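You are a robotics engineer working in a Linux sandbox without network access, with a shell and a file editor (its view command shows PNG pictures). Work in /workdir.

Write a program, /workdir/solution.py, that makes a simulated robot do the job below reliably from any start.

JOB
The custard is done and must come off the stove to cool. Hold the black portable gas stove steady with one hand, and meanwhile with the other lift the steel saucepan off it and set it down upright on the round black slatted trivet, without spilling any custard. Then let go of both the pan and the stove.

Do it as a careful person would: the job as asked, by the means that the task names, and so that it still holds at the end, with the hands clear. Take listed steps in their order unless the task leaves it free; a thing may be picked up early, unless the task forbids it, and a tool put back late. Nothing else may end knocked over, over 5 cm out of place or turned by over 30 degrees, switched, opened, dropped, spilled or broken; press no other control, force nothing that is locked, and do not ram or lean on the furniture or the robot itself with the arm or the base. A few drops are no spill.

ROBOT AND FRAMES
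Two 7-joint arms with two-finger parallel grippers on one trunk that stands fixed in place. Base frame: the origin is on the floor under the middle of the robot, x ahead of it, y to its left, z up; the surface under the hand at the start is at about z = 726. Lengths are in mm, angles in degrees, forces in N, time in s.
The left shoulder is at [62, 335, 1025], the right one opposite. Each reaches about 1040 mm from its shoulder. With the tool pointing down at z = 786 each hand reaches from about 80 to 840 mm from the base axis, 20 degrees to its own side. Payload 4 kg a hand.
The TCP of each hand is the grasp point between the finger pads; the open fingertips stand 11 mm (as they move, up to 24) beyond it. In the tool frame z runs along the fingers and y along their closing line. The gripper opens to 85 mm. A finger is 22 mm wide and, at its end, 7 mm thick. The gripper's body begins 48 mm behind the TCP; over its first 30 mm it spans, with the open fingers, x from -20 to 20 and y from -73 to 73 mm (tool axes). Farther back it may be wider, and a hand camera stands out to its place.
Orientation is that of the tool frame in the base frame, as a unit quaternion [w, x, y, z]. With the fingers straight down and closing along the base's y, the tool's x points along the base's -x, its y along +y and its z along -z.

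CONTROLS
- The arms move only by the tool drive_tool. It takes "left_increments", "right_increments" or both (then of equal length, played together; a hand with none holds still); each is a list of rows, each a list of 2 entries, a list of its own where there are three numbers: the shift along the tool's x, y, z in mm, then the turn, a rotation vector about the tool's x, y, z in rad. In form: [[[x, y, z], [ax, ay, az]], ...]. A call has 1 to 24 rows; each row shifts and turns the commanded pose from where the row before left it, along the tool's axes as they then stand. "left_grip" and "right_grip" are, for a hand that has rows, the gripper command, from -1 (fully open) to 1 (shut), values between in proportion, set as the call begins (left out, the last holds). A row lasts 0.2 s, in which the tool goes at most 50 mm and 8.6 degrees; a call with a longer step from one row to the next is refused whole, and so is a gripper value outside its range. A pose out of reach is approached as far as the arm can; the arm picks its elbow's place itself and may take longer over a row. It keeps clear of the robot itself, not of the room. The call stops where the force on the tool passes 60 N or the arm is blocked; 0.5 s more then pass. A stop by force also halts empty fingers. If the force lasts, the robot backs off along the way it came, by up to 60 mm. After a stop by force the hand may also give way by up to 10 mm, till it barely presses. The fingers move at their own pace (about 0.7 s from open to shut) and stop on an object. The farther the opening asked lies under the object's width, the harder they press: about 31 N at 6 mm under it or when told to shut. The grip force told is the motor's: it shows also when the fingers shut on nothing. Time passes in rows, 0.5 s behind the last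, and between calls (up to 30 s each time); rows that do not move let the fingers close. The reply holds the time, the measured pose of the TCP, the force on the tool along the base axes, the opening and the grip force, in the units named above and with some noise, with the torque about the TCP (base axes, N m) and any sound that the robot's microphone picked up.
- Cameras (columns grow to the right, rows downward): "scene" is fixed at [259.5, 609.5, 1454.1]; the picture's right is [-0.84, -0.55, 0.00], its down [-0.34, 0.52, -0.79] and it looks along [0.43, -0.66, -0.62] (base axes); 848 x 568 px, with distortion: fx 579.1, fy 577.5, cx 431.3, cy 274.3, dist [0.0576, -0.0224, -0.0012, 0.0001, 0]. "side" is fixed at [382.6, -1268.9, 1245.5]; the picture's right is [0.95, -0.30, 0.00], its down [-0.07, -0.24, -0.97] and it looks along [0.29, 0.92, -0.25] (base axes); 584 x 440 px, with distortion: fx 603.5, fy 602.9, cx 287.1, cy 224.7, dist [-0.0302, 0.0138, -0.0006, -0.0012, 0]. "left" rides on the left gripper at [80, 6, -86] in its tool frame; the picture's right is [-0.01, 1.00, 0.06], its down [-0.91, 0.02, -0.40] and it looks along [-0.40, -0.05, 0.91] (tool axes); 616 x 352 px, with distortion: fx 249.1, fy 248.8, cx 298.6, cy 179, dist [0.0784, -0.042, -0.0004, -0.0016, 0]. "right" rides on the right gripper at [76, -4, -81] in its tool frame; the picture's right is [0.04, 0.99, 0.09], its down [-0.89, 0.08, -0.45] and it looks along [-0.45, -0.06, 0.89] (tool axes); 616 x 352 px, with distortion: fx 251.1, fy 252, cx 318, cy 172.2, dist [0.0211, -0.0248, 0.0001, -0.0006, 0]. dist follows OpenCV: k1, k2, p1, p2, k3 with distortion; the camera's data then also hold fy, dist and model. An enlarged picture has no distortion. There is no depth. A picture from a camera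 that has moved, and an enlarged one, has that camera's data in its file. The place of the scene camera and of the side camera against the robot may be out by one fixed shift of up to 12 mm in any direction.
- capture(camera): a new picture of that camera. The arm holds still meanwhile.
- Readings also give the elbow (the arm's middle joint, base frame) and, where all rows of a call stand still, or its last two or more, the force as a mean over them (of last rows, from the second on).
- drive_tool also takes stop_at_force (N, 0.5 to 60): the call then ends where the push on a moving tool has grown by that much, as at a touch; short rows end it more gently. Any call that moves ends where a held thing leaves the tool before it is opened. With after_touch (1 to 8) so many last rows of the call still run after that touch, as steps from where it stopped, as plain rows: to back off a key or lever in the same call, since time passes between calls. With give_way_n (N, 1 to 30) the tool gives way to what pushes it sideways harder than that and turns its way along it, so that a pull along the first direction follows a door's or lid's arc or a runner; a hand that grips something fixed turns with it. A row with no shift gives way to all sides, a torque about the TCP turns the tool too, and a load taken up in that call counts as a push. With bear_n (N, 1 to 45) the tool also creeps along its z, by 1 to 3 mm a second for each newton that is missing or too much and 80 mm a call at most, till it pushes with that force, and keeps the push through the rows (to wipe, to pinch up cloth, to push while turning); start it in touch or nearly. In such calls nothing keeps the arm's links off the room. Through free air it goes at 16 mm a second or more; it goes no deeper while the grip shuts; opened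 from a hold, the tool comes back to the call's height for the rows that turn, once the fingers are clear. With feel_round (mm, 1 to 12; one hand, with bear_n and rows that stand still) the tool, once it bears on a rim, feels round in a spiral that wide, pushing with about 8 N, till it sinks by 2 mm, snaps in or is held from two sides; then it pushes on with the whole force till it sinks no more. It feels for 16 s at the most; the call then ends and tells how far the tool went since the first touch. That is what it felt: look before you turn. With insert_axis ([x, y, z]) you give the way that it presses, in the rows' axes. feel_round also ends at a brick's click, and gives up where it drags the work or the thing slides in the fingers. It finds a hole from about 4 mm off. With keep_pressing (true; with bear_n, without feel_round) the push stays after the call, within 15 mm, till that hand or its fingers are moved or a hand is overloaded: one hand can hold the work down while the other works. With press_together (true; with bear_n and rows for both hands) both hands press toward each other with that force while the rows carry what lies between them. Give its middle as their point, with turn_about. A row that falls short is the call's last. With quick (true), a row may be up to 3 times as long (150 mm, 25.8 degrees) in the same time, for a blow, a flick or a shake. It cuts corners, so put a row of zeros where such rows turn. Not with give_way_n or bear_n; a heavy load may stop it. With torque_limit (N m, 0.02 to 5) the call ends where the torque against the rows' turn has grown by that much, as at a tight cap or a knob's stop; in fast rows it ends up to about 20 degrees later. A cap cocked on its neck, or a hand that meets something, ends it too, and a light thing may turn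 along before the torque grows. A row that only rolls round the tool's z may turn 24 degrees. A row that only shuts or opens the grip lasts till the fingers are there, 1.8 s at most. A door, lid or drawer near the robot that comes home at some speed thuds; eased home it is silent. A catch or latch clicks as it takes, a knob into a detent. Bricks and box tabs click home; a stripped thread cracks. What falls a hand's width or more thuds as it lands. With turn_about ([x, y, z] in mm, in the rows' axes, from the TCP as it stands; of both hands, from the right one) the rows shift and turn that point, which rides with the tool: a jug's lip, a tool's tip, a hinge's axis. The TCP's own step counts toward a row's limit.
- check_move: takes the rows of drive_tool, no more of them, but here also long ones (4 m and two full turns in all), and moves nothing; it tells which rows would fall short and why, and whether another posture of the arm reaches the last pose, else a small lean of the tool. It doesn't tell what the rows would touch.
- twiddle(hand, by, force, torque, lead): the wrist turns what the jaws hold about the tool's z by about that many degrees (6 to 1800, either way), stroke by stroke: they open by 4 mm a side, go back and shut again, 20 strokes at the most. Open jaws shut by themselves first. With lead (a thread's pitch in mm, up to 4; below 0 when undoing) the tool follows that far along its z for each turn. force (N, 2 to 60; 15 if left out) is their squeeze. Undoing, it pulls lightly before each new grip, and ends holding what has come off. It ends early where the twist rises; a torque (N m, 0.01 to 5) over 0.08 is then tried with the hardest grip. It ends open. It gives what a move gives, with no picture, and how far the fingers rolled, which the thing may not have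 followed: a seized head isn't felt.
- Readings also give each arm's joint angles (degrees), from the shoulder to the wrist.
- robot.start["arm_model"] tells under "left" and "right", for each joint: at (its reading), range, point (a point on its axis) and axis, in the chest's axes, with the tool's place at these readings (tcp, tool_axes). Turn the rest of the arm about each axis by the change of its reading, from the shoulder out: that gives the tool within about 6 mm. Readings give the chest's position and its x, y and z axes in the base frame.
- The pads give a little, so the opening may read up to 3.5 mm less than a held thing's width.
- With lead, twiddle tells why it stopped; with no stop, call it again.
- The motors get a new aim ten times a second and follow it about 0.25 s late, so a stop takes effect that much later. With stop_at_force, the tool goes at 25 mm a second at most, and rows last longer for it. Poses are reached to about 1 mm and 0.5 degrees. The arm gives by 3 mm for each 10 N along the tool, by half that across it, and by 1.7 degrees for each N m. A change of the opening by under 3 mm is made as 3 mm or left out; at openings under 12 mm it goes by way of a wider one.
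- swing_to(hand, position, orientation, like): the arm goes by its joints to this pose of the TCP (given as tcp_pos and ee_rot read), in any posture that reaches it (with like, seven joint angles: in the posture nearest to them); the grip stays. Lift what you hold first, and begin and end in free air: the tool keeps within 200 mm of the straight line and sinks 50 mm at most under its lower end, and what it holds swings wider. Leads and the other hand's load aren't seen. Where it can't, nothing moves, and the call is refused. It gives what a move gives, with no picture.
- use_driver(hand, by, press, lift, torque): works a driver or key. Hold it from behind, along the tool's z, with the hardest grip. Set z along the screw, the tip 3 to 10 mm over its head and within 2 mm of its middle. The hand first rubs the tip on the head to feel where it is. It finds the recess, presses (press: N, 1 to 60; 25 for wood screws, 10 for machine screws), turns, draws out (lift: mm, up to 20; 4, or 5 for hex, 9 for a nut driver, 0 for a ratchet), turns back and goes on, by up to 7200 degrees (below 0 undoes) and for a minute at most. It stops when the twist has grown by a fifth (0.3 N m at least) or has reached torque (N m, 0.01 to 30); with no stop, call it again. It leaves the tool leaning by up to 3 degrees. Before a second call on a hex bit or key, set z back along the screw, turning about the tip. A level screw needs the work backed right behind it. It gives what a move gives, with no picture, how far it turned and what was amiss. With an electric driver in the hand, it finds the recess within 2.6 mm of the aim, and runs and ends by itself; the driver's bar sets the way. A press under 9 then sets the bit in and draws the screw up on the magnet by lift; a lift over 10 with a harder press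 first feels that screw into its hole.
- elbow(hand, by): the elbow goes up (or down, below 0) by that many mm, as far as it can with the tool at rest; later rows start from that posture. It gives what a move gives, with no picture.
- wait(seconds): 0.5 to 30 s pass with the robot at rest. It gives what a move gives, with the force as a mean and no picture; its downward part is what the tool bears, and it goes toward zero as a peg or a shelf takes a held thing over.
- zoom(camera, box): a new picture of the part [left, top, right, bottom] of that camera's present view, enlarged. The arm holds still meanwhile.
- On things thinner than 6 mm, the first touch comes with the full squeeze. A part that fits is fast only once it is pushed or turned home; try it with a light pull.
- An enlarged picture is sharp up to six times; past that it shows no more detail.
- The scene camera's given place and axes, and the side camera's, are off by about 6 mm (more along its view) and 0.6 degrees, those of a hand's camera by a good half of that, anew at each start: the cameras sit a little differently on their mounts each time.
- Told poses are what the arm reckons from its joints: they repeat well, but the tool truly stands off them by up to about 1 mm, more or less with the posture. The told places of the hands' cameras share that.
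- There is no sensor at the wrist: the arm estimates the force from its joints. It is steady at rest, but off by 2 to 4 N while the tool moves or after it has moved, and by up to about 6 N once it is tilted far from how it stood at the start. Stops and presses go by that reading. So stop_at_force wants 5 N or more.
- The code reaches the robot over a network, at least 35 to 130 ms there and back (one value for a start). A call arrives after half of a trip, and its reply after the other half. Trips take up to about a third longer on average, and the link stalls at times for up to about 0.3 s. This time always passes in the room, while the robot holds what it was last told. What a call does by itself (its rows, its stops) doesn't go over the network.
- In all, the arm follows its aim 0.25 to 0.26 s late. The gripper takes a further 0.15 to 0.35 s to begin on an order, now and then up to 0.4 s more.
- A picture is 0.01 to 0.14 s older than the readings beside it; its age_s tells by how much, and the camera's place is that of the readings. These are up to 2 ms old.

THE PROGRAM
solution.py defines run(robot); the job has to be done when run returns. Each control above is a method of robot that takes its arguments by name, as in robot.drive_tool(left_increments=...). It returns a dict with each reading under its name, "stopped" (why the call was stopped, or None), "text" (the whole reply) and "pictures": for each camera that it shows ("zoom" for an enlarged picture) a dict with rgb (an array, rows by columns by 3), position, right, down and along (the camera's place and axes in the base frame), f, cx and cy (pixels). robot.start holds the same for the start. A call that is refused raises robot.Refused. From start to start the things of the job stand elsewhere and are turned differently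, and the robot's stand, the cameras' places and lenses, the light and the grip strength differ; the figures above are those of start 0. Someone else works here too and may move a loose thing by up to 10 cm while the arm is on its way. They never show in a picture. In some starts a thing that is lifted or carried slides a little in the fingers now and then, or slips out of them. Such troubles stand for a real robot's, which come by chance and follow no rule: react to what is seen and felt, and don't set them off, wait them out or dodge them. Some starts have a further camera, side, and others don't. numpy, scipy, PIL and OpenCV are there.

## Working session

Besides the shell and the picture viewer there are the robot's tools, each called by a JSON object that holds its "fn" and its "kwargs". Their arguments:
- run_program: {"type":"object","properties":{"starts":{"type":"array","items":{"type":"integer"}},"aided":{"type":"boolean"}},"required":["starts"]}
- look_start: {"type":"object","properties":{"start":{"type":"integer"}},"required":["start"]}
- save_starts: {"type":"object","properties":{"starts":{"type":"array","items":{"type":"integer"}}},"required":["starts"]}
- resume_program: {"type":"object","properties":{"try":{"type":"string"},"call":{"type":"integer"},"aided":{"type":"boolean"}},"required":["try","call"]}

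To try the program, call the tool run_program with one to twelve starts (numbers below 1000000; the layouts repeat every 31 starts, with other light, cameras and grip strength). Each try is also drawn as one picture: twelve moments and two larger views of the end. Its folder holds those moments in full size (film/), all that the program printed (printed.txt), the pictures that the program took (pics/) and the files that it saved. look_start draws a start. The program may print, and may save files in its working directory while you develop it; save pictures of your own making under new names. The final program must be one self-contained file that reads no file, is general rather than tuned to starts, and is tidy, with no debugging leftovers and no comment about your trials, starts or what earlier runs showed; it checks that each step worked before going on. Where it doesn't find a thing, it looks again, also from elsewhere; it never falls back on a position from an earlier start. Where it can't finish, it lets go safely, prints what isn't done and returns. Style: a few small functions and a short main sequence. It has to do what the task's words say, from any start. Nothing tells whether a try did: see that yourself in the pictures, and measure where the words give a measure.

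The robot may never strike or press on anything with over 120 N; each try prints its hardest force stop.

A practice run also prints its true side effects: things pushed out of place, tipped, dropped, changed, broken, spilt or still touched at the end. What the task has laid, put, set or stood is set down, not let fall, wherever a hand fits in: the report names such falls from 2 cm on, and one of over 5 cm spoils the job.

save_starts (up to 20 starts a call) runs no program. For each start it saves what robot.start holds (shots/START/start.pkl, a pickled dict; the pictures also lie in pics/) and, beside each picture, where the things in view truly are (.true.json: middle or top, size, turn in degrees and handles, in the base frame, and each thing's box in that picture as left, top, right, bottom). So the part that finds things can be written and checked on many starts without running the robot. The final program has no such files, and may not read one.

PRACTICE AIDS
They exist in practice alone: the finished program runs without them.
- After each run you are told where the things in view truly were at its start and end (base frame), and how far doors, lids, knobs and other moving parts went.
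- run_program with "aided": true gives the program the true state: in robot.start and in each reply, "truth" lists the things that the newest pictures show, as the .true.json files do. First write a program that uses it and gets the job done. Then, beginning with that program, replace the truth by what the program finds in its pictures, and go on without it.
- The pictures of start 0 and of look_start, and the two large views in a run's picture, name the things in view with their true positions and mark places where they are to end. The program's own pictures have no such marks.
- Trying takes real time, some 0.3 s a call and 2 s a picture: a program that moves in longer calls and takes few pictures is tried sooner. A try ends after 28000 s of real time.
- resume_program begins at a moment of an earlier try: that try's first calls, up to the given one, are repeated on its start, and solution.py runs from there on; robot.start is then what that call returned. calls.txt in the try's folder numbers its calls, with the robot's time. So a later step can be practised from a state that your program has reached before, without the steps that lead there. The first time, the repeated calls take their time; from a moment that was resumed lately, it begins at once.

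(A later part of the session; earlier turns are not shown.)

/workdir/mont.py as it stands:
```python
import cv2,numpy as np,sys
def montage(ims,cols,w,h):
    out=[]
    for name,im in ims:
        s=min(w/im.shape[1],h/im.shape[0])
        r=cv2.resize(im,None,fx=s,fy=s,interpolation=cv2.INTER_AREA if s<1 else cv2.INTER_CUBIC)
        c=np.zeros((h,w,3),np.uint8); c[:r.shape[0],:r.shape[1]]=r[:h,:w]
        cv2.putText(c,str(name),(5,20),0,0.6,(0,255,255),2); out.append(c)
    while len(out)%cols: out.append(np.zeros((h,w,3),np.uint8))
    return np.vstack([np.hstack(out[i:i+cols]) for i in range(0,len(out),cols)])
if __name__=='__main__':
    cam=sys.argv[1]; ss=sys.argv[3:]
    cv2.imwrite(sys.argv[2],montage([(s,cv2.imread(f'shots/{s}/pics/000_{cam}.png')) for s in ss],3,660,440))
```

View /workdir/v/a.png

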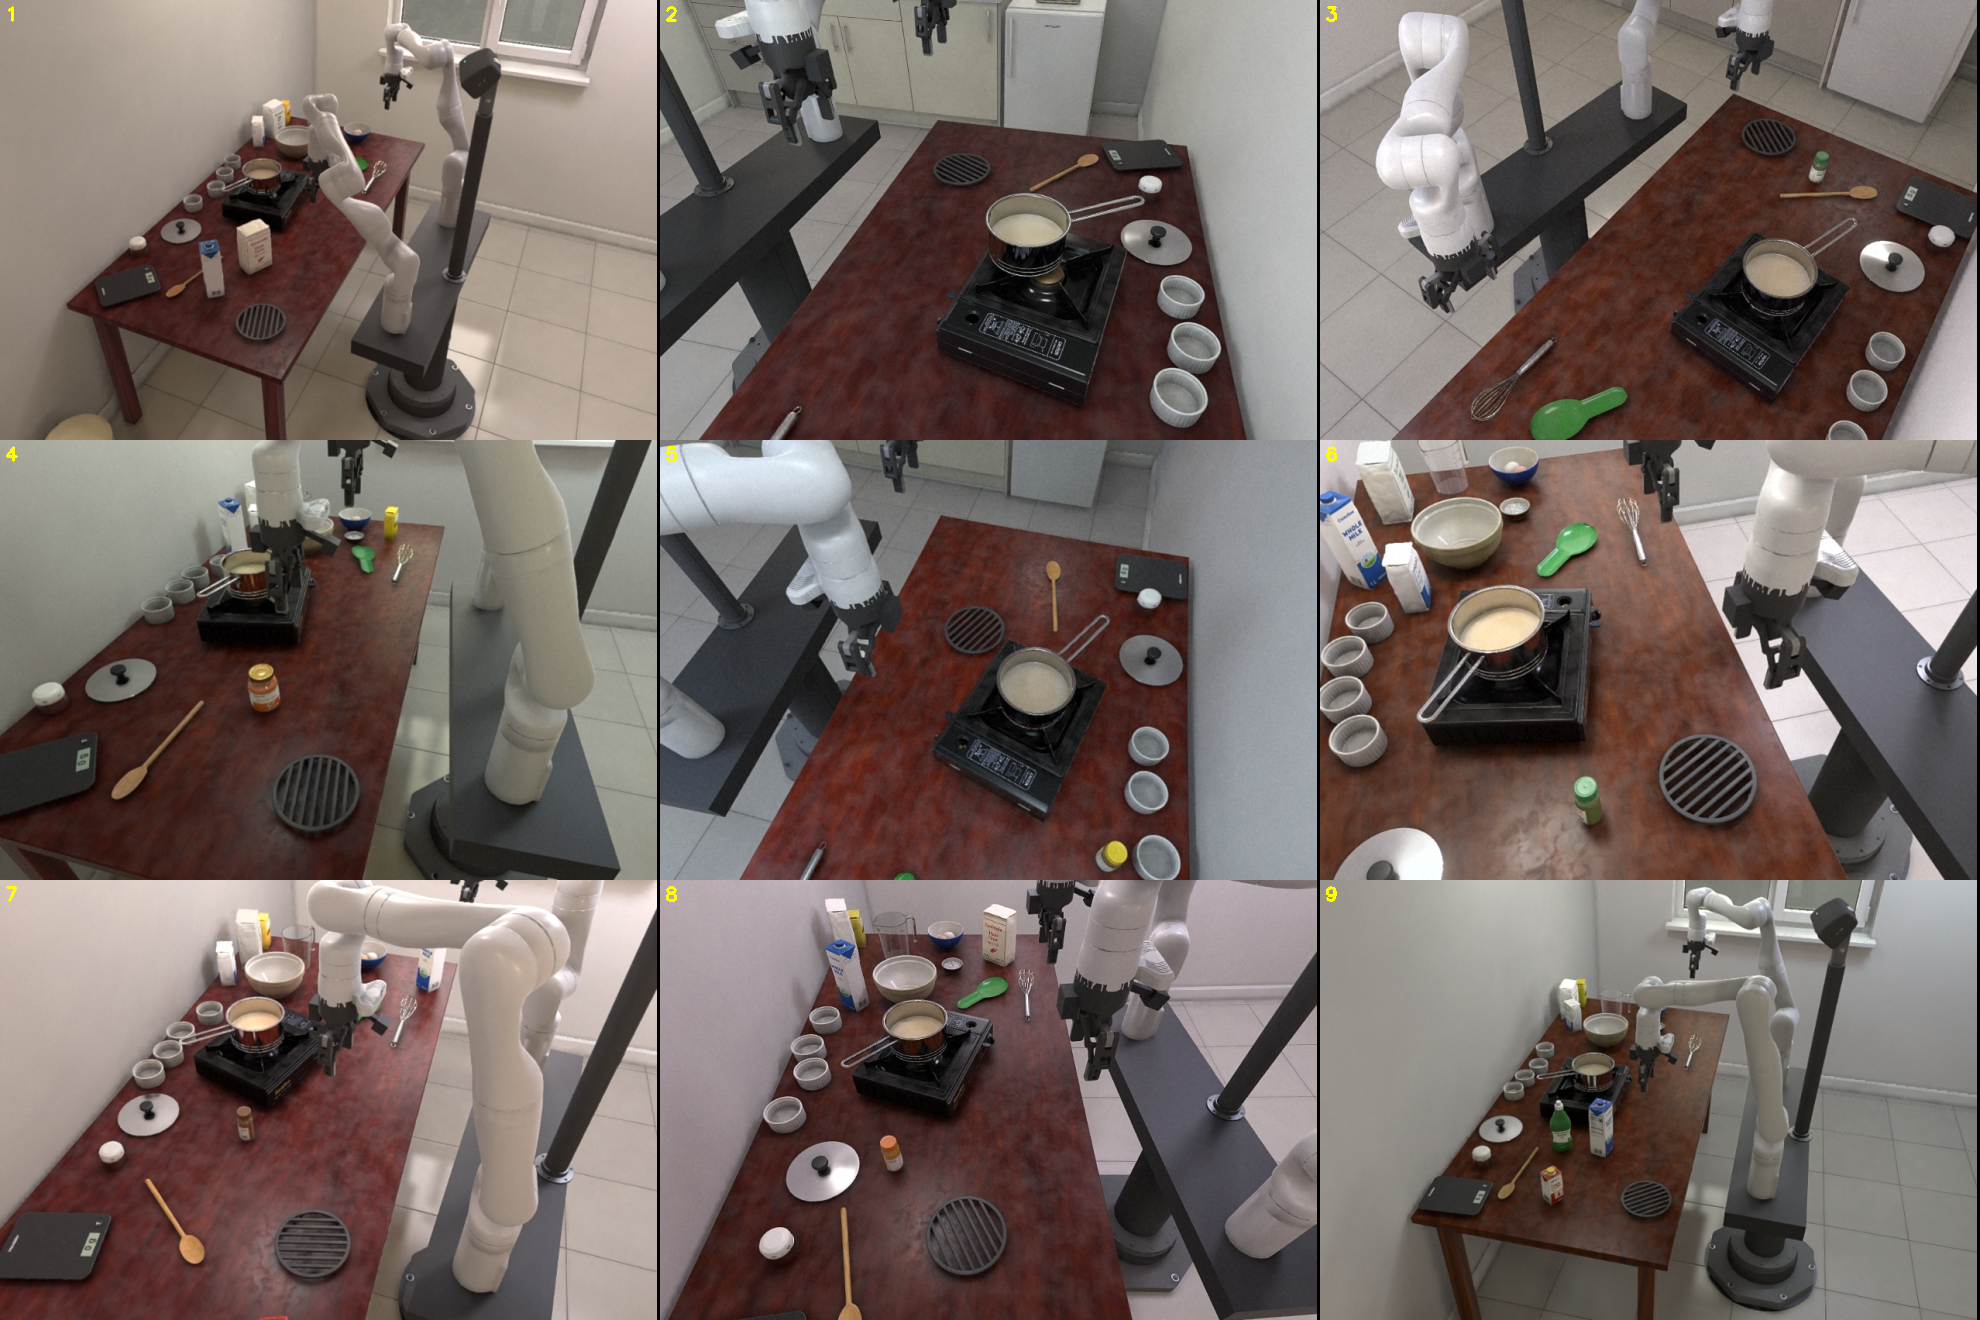

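View /workdir/v/b.png

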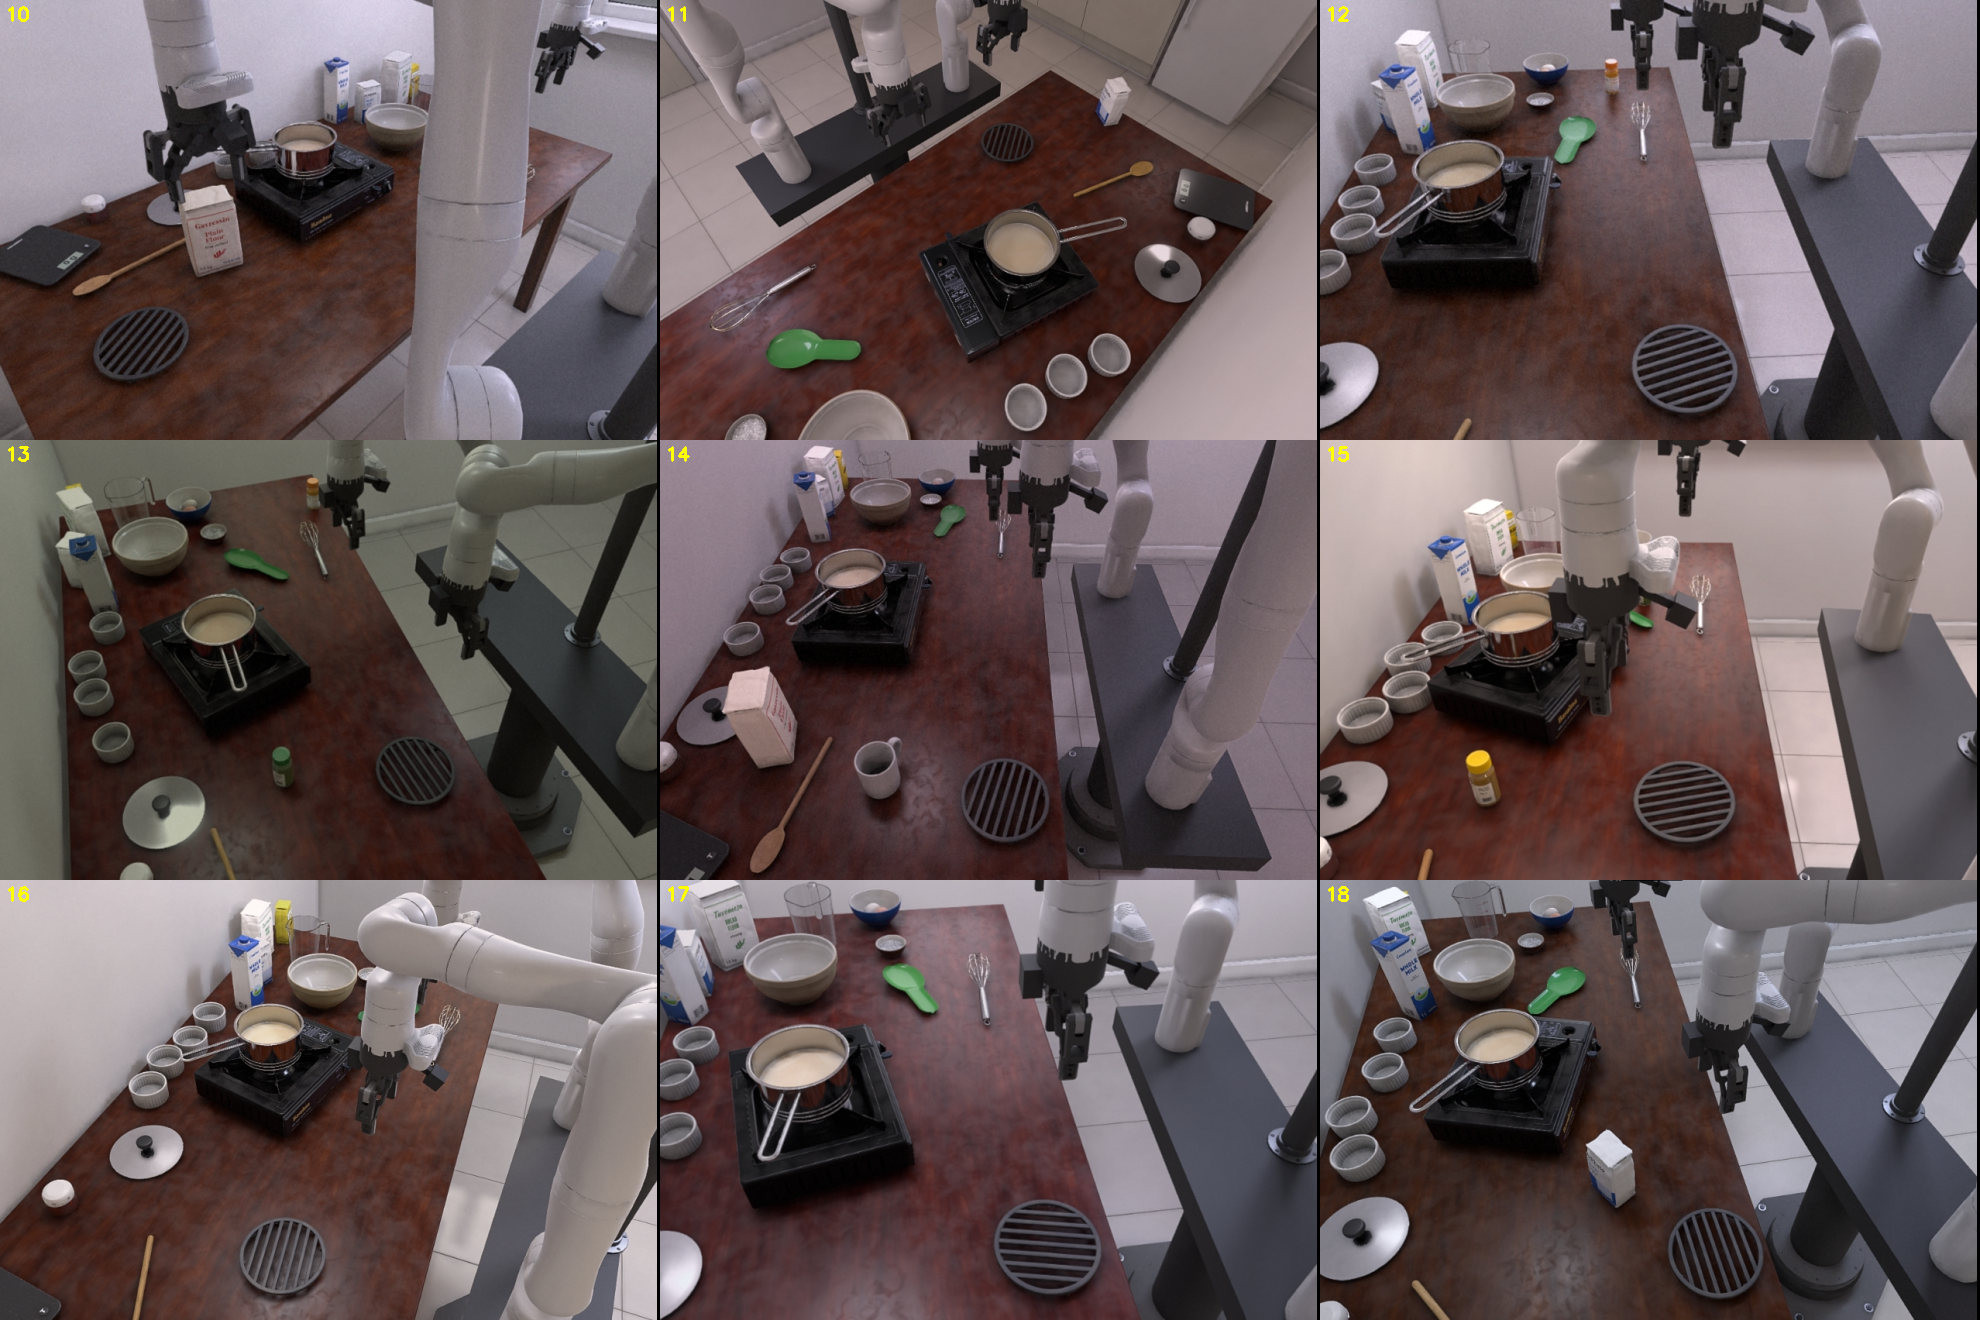

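```bash
cd /workdir; cat > solution.py <<'E'
import numpy as np, cv2, pickle
def run(robot):
    print(robot.start.keys()); print(robot.start['truth'])
    T={t['name']:t for t in (robot.start['truth']['things'] if isinstance(robot.start['truth'],dict) else robot.start['truth'])}
    for cam in ('scene','side'):
        p=robot.start['pictures'][cam]
        for n,r in (('saucepan',150),('portable gas stove',220)):
            d=np.array(T[n]['centre'])-p['position']
            z=d@p['along']; u=p['cx']+p['f']*(d@p['right'])/z; v=p['cy']+p['f']*(d@p['down'])/z
            h=r*p['f']/z
            o=robot.zoom(camera=cam,box=[int(u-h*1.2),int(v-h*.8),int(u+h*1.2),int(v+h*.8)])
            print(o['text']); print({k:(v if k!='rgb' else v.shape) for k,v in o['pictures']['zoom'].items()})
    o=robot.drive_tool(left_increments=[[[0,0,-5],[0,0,0]]]); print(o['text'],o.keys(),o['pictures'].keys())
    o=robot.check_move(left_increments=[[[-600,0,200],[0,0,0]]]); print(o['text'],o.keys())
    o=robot.wait(seconds=0.5); print(o['text'],o.keys())
    o=robot.capture(camera='left'); print(o['text'],o.keys())
    o=robot.zoom(camera='left',box=[200,100,400,220]); print(o['text'],{k:(v if k!='rgb' else v.shape) for k,v in o['pictures']['zoom'].items()})
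E
```

```text
(no output)
```

{"fn": "run_program", "kwargs": {"starts": [2,6], "aided": true}}

```text
start 2: the program ran to its end; ended at 2 s after 9 calls; force stops 0; side effects: none; picture: runs/002_start2/film.png
truly, at the start (base frame, mm): portable gas stove middle [821.0, -140.0, 742.0], turned -98.0 degrees; saucepan middle [847.0, -54.0, 851.0], turned 27.0 degrees; trivet top [506.0, 309.0, 712.0], turned -26.0 degrees; trivet middle [506.0, 309.0, 704.0], turned -26.0 degrees; cartridge lever middle [663.0, -198.0, 757.0], slid to 0.0 (shut 0.0, open 22.0); gas knob middle [661.0, -250.0, 735.0], turned to 0.0 degrees (shut 0.0, open 160.0)
truly, at the end (base frame, mm): portable gas stove middle [821.0, -140.0, 742.0], turned -98.0 degrees; saucepan middle [847.0, -54.0, 851.0], turned 27.0 degrees; trivet top [506.0, 309.0, 712.0], turned -26.0 degrees; trivet middle [506.0, 309.0, 704.0], turned -26.0 degrees; cartridge lever middle [663.0, -198.0, 757.0], slid to 0.0 (shut 0.0, open 22.0); gas knob middle [661.0, -250.0, 735.0], turned to 0.0 degrees (shut 0.0, open 160.0)
truly, parts that move: cartridge lever slides from 0 (shut) to 22 (open) mm: 0 at the start, 0 to 0 on the way, 0 at the end; gas knob turns from 0 (shut) to 160 (open) degrees: 0 at the start, 0 to 0 on the way, 0 at the end
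ight_joint angles: [-6.1, 16.7, -40.0, 86.4, 10.8, 80.7, 145.5]
right_elbow: [176.0, -348.9, 1428.9]
left joints allow a turn about the tool's z of: [60.0, -350.0]
chest position: [-0.2, -0.1, 1024.9]
chest axes: [[1.0, 0.0, 0.0], [0.0, 1.0, 0.0], [0.0, 0.0, 1.0]] dict_keys(['stopped', 'text', 'time', 'left_tcp_pos', 'left_ee_rot', 'left_wrist_force', 'left_torque', 'left_opening', 'left_finger_force', 'left_joint angles', 'left_elbow', 'right_tcp_pos', 'right_ee_rot', 'right_wrist_force', 'right_torque', 'right_opening', 'right_finger_force', 'right_joint angles', 'right_elbow', "left joints allow a turn about the tool's z of", 'chest position', 'chest axes', 'truth', 'pictures']) dict_keys([])
left hand would fall short: row 1 (row 1: joint 4, 7 at its end (1 is at the shoulder); short by 347.0 mm and 0.0 degrees; no clear posture reaches the last pose from here) dict_keys(['stopped', 'text', 'left hand would fall short', 'truth', 'pictures'])
time: 2.2
left_tcp_pos: [471.0, 270.5, 1074.4]
left_ee_rot: [0.0, 0.001, 1.0, 0.0]
left_wrist_force: [1.6, 1.3, -2.5]
left_mean force: [1.6, 1.27, -2.5]
left_torque: [-0.25, 0.18, -0.21]
left_opening: 85.0
left_finger_force: 0.0
left_joint angles: [-35.0, 28.0, -69.2, 83.0, 26.1, 86.7, 146.8]
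left_elbow: [212.0, 448.1, 1399.0]
right_tcp_pos: [428.1, -168.2, 1070.3]
right_ee_rot: [0.0, 0.001, 1.0, 0.0]
right_wrist_force: [-0.2, 0.0, 0.0]
right_mean force: [-0.09, 0.03, 0.01]
right_torque: [0.0, -0.03, -0.01]
right_opening: 85.0
right_finger_force: 0.1
right_joint angles: [-6.1, 16.7, -40.0, 86.4, 10.8, 80.8, 145.5]
right_elbow: [176.0, -348.9, 1428.9]
chest position: [-0.2, -0.1, 1024.9]
chest axes: [[1.0, 0.0, 0.0], [0.0, 1.0, 0.0], [0.0, 0.0, 1.0]] dict_keys(['stopped', 'text', 'time', 'left_tcp_pos', 'left_ee_rot', 'left_wrist_force', 'left_mean force', 'left_torque', 'left_opening', 'left_finger_force', 'left_joint angles', 'left_elbow', 'right_tcp_pos', 'right_ee_rot', 'right_wrist_force', 'right_mean force', 'right_torque', 'right_opening', 'right_finger_force', 'right_joint angles', 'right_elbow', 'chest position', 'chest axes', 'truth', 'pictures'])
taken dict_keys(['stopped', 'text', 'taken', 'truth', 'pictures'])
2.98 times; it has an f, cx and cy of its own {'position': array([ 388.8,  275.8, 1159.9]), 'right': array([-0.1121,  0.9937,  0.0034]), 'down': array([0.8705, 0.0966, 0.4826]), 'along': array([ 0.4792,  0.057 , -0.8759]), 'f': 438.2, 'cx': 345.0, 'cy': 218.9, 'age_s': 0.07, 'rgb': (353, 616, 3)}

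start 6: the program ran to its end; ended at 2 s after 9 calls; force stops 0; side effects: none; picture: runs/002_start6/film.png
truly, at the start (base frame, mm): portable gas stove middle [767.0, -267.0, 783.0], turned -106.0 degrees; saucepan middle [824.0, -176.0, 897.0], turned 57.0 degrees; trivet top [487.0, 80.0, 752.0], turned -157.0 degrees; cartridge lever middle [594.0, -303.0, 799.0], slid to 0.0 (shut 0.0, open 23.0); trivet middle [487.0, 80.0, 743.0], turned -157.0 degrees; gas knob middle [585.0, -356.0, 776.0], turned to 0.0 degrees (shut 0.0, open 160.0); lid middle [703.0, 78.0, 827.0], turned 25.0 degrees; vanilla jar middle [703.0, 78.0, 783.0], turned 25.0 degrees; cartridge lid middle [731.0, -412.0, 813.0], turned to -0.0 degrees (shut 0.0, open 100.0); pan support tray middle [782.0, -237.0, 824.0], turned -106.0 degrees; gas cartridge middle [730.0, -398.0, 783.0], turned 74.0 degrees
truly, at the end (base frame, mm): portable gas stove middle [767.0, -267.0, 783.0], turned -106.0 degrees; saucepan middle [824.0, -176.0, 897.0], turned 57.0 degrees; trivet top [487.0, 80.0, 752.0], turned -157.0 degrees; cartridge lever middle [594.0, -303.0, 799.0], slid to 0.0 (shut 0.0, open 23.0); trivet middle [487.0, 80.0, 743.0], turned -157.0 degrees; gas knob middle [585.0, -356.0, 776.0], turned to 0.0 degrees (shut 0.0, open 160.0); lid middle [703.0, 78.0, 827.0], turned 25.0 degrees; vanilla jar middle [703.0, 78.0, 783.0], turned 25.0 degrees; cartridge lid middle [731.0, -412.0, 813.0], turned to -0.0 degrees (shut 0.0, open 100.0); pan support tray middle [782.0, -237.0, 824.0], turned -106.0 degrees; gas cartridge middle [730.0, -398.0, 783.0], turned 74.0 degrees
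truly, parts that move: cartridge lever slides from 0 (shut) to 23 (open) mm: 0 at the start, 0 to 0 on the way, 0 at the end; gas knob turns from 0 (shut) to 160 (open) degrees: 0 at the start, 0 to 0 on the way, 0 at the end; cartridge lid turns from 0 (shut) to 100 (open) degrees: -0 at the start, -0 to -0 on the way, -0 at the end
t_joint angles: [-38.9, 31.5, -78.6, 82.1, 30.8, 90.9, 143.0]
right_elbow: [219.9, -472.9, 1387.0]
left joints allow a turn about the tool's z of: [40.0, -340.0]
chest position: [-0.1, -0.1, 1024.8]
chest axes: [[1.0, 0.0, 0.0], [0.0, 1.0, 0.0], [0.0, 0.0, 1.0]] dict_keys(['stopped', 'text', 'time', 'left_tcp_pos', 'left_ee_rot', 'left_wrist_force', 'left_torque', 'left_opening', 'left_finger_force', 'left_joint angles', 'left_elbow', 'right_tcp_pos', 'right_ee_rot', 'right_wrist_force', 'right_torque', 'right_opening', 'right_finger_force', 'right_joint angles', 'right_elbow', "left joints allow a turn about the tool's z of", 'chest position', 'chest axes', 'truth', 'pictures']) dict_keys([])
left hand would fall short: row 1 (row 1: joint 4 at its end (1 is at the shoulder); short by 376.0 mm and 0.0 degrees; no clear posture reaches the last pose from here) dict_keys(['stopped', 'text', 'left hand would fall short', 'truth', 'pictures'])
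time: 2.2
left_tcp_pos: [450.4, 91.7, 1085.1]
left_ee_rot: [0.0, 0.0, 1.0, 0.0]
left_wrist_force: [-0.3, 0.5, -1.1]
left_mean force: [-0.22, 0.55, -1.11]
left_torque: [0.1, -0.1, -0.12]
left_opening: 85.3
left_finger_force: 0.1
left_joint angles: [18.1, 21.5, -20.3, 74.0, 7.3, 85.7, 142.4]
left_elbow: [206.0, 287.8, 1417.0]
right_tcp_pos: [466.9, -278.0, 1085.3]
right_ee_rot: [0.0, -0.003, 1.0, 0.0]
right_wrist_force: [-0.1, 0.2, -0.2]
right_mean force: [-0.11, 0.08, -0.15]
right_torque: [-0.04, -0.01, 0.0]
right_opening: 85.3
right_finger_force: 0.1
right_joint angles: [-38.9, 31.5, -78.6, 82.1, 30.8, 90.9, 143.0]
right_elbow: [219.9, -472.9, 1387.0]
chest position: [-0.1, -0.1, 1024.8]
chest axes: [[1.0, 0.0, 0.0], [0.0, 1.0, 0.0], [0.0, 0.0, 1.0]] dict_keys(['stopped', 'text', 'time', 'left_tcp_pos', 'left_ee_rot', 'left_wrist_force', 'left_mean force', 'left_torque', 'left_opening', 'left_finger_force', 'left_joint angles', 'left_elbow', 'right_tcp_pos', 'right_ee_rot', 'right_wrist_force', 'right_mean force', 'right_torque', 'right_opening', 'right_finger_force', 'right_joint angles', 'right_elbow', 'chest position', 'chest axes', 'truth', 'pictures'])
taken dict_keys(['stopped', 'text', 'taken', 'truth', 'pictures'])
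2.99 times; it has an f, cx and cy of its own {'position': array([ 367.1,   93.1, 1166.6]), 'right': array([ 0.0235,  0.9986, -0.048 ]), 'down': array([ 0.9267, -0.0038,  0.3759]), 'along': array([ 0.3751, -0.0533, -0.9254]), 'f': 409.3, 'cx': 278.9, 'cy': 217.4, 'age_s': 0.019, 'rgb': (353, 616, 3)}
```

```bash
cd /workdir; ls -R runs/002_start2; cat runs/002_start2/calls.txt; head -c 3000 runs/002_start2/printed.txt; python3 -c "
from mont import *
import glob
for s in (2,6):
    f=sorted(glob.glob(f'runs/002_start{s}/pics/*zoom*.png'))[:4]
    cv2.imwrite(f'v/z{s}.png',montage([(x[-12:],cv2.imread(x)) for x in f],2,848,600))
"
```

```text
runs/002_start2:
calls.txt
film
film.png
pics
printed.txt
solution.py

runs/002_start2/film:
00_0s.png
01_0s.png
02_0s.png
03_0s.png
04_0s.png
05_0s.png
06_2s.png
07_2s.png
08_2s.png
09_2s.png
10_2s.png
11_2s.png

runs/002_start2/pics:
000_left.json
000_left.png
000_right.json
000_right.png
000_scene.json
000_scene.png
000_side.json
000_side.png
001_zoom.json
001_zoom.png
002_zoom.json
002_zoom.png
003_zoom.json
003_zoom.png
004_zoom.json
004_zoom.png
008_left.json
008_left.png
009_zoom.json
009_zoom.png
1 0.1 s zoom
2 0.2 s zoom
3 0.2 s zoom
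4 0.3 s zoom
5 1.1 s drive_tool
6 1.1 s check_move
7 2.2 s wait
8 2.2 s capture
9 2.3 s zoom
dict_keys(['stopped', 'text', 'time', 'left_tcp_pos', 'left_ee_rot', 'left_wrist_force', 'left_torque', 'left_opening', 'left_finger_force', 'left_joint angles', 'left_elbow', 'right_tcp_pos', 'right_ee_rot', 'right_wrist_force', 'right_torque', 'right_opening', 'right_finger_force', 'right_joint angles', 'right_elbow', 'chest position', 'chest axes', 'truth', 'pictures', 'arm_model'])
[{'name': 'portable gas stove', 'centre': [821.0, -140.0, 742.0], 'size': [339.0, 274.0, 92.0], 'yaw': -98.0, 'tilt': 0, 'foot_top_z': [696.0, 788.0]}, {'name': 'saucepan', 'centre': [847.0, -54.0, 851.0], 'size': [309.0, 161.0, 102.0], 'yaw': 27.0, 'tilt': 0, 'foot_top_z': [800.0, 902.0], 'handles': [[918.0, -19.0, 888.0]]}, {'name': 'trivet', 'top': [506.0, 309.0, 712.0], 'size': [114.0, 114.0], 'yaw': -26.0}, {'name': 'trivet', 'centre': [506.0, 309.0, 704.0], 'size': [167.0, 167.0, 17.0], 'yaw': -26.0, 'tilt': 0, 'foot_top_z': [696.0, 712.0]}, {'name': 'cartridge lever', 'centre': [663.0, -198.0, 757.0], 'handles': [[659.0, -197.0, 758.0]], 'moves': 'slides', 'axis': [0.0, 0.0, -1.0], 'now': 0.0, 'shut_open': [0.0, 22.0]}, {'name': 'gas knob', 'centre': [661.0, -250.0, 735.0], 'handles': [[655.0, -249.0, 736.0]], 'moves': 'turns', 'axis': [-0.99, 0.14, 0.0], 'pivot': [667.0, -251.0, 736.0], 'now': 0.0, 'shut_open': [0.0, 160.0]}]
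3.64 times; it has an f, cx and cy of its own
{'position': array([ 897.6, -734.3, 1421.1]), 'right': array([0.9604, 0.2787, 0.    ]), 'down': array([ 0.1752, -0.6038, -0.7777]), 'along': array([-0.2167,  0.7469, -0.6287]), 'f': 2085.4, 'cx': 94.0, 'cy': 231.6, 'age_s': 0.075, 'rgb': (572, 848, 3)}
2.51 times; it has an f, cx and cy of its own
{'position': array([ 897.6, -734.3, 1421.1]), 'right': array([0.9604, 0.2787, 0.    ]), 'down': array([ 0.1752, -0.6038, -0.7777]), 'along': array([-0.2167,  0.7469, -0.6287]), 'f': 1437.3, 'cx': 279.7, 'cy': 38.1, 'age_s': 0.088, 'rgb': (572, 848, 3)}
3.21 times; it has an f, cx and cy of its own
{'position': array([ 819.9,  944.3, 1059.4]), 'right': array([-0.964,  0.266,  0.   ]), 'down': array([ 0.0559,  0.2026, -0.9777]), 'along': array([-0.2601, -0.9424, -0.2102]), 'f': 1579.8, 'cx': 767.3, 'cy': 217.9, 'age_s': 0.084, 'rgb': (443, 584, 3)}
2.43 times; it has an f, cx and cy of its own
{'position': array([ 819.9,  944.3, 1059.4]), 'right': array([-0.964,  0.266,  0.   ]), 'down': array([ 0.0559,  0.2026, -0.9777]), 'along': array([-0.2601, -0.9424, -0.2102]), 'f': 1196.0, 'cx': 613.3, 'cy': 123.6, 'age_s': 0.077, 'rgb': (443, 584, 3)}
time: 1.1
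left_tcp_pos: [470.9, 270.4, 1074.7]
left_ee_rot: [0.0, 0.001, 1.0, 0.0]
left_wrist_force: [1.5, 1.2, -2.4]
left_torque: [-0.28, 0.16, -0.2]
left_opening: 85.0
left_finger_force: 0.1
left_joint angles: [-35.0, 28.0, -69.2, 83.0, 26.0, 86.7, 146.8]
left_elbow: [212.0, 448.1, 1399.0]
right_tcp_pos: [428.1, -168.2, 1070.3]
right_ee_rot: [0.0, 0.001, 1.0, 0.0]
right_wrist_force: [0.1, 0.0, 0.0]
right_torque: [0.0, 0.01, -0.01]
right_opening: 85.0
right_fi
```

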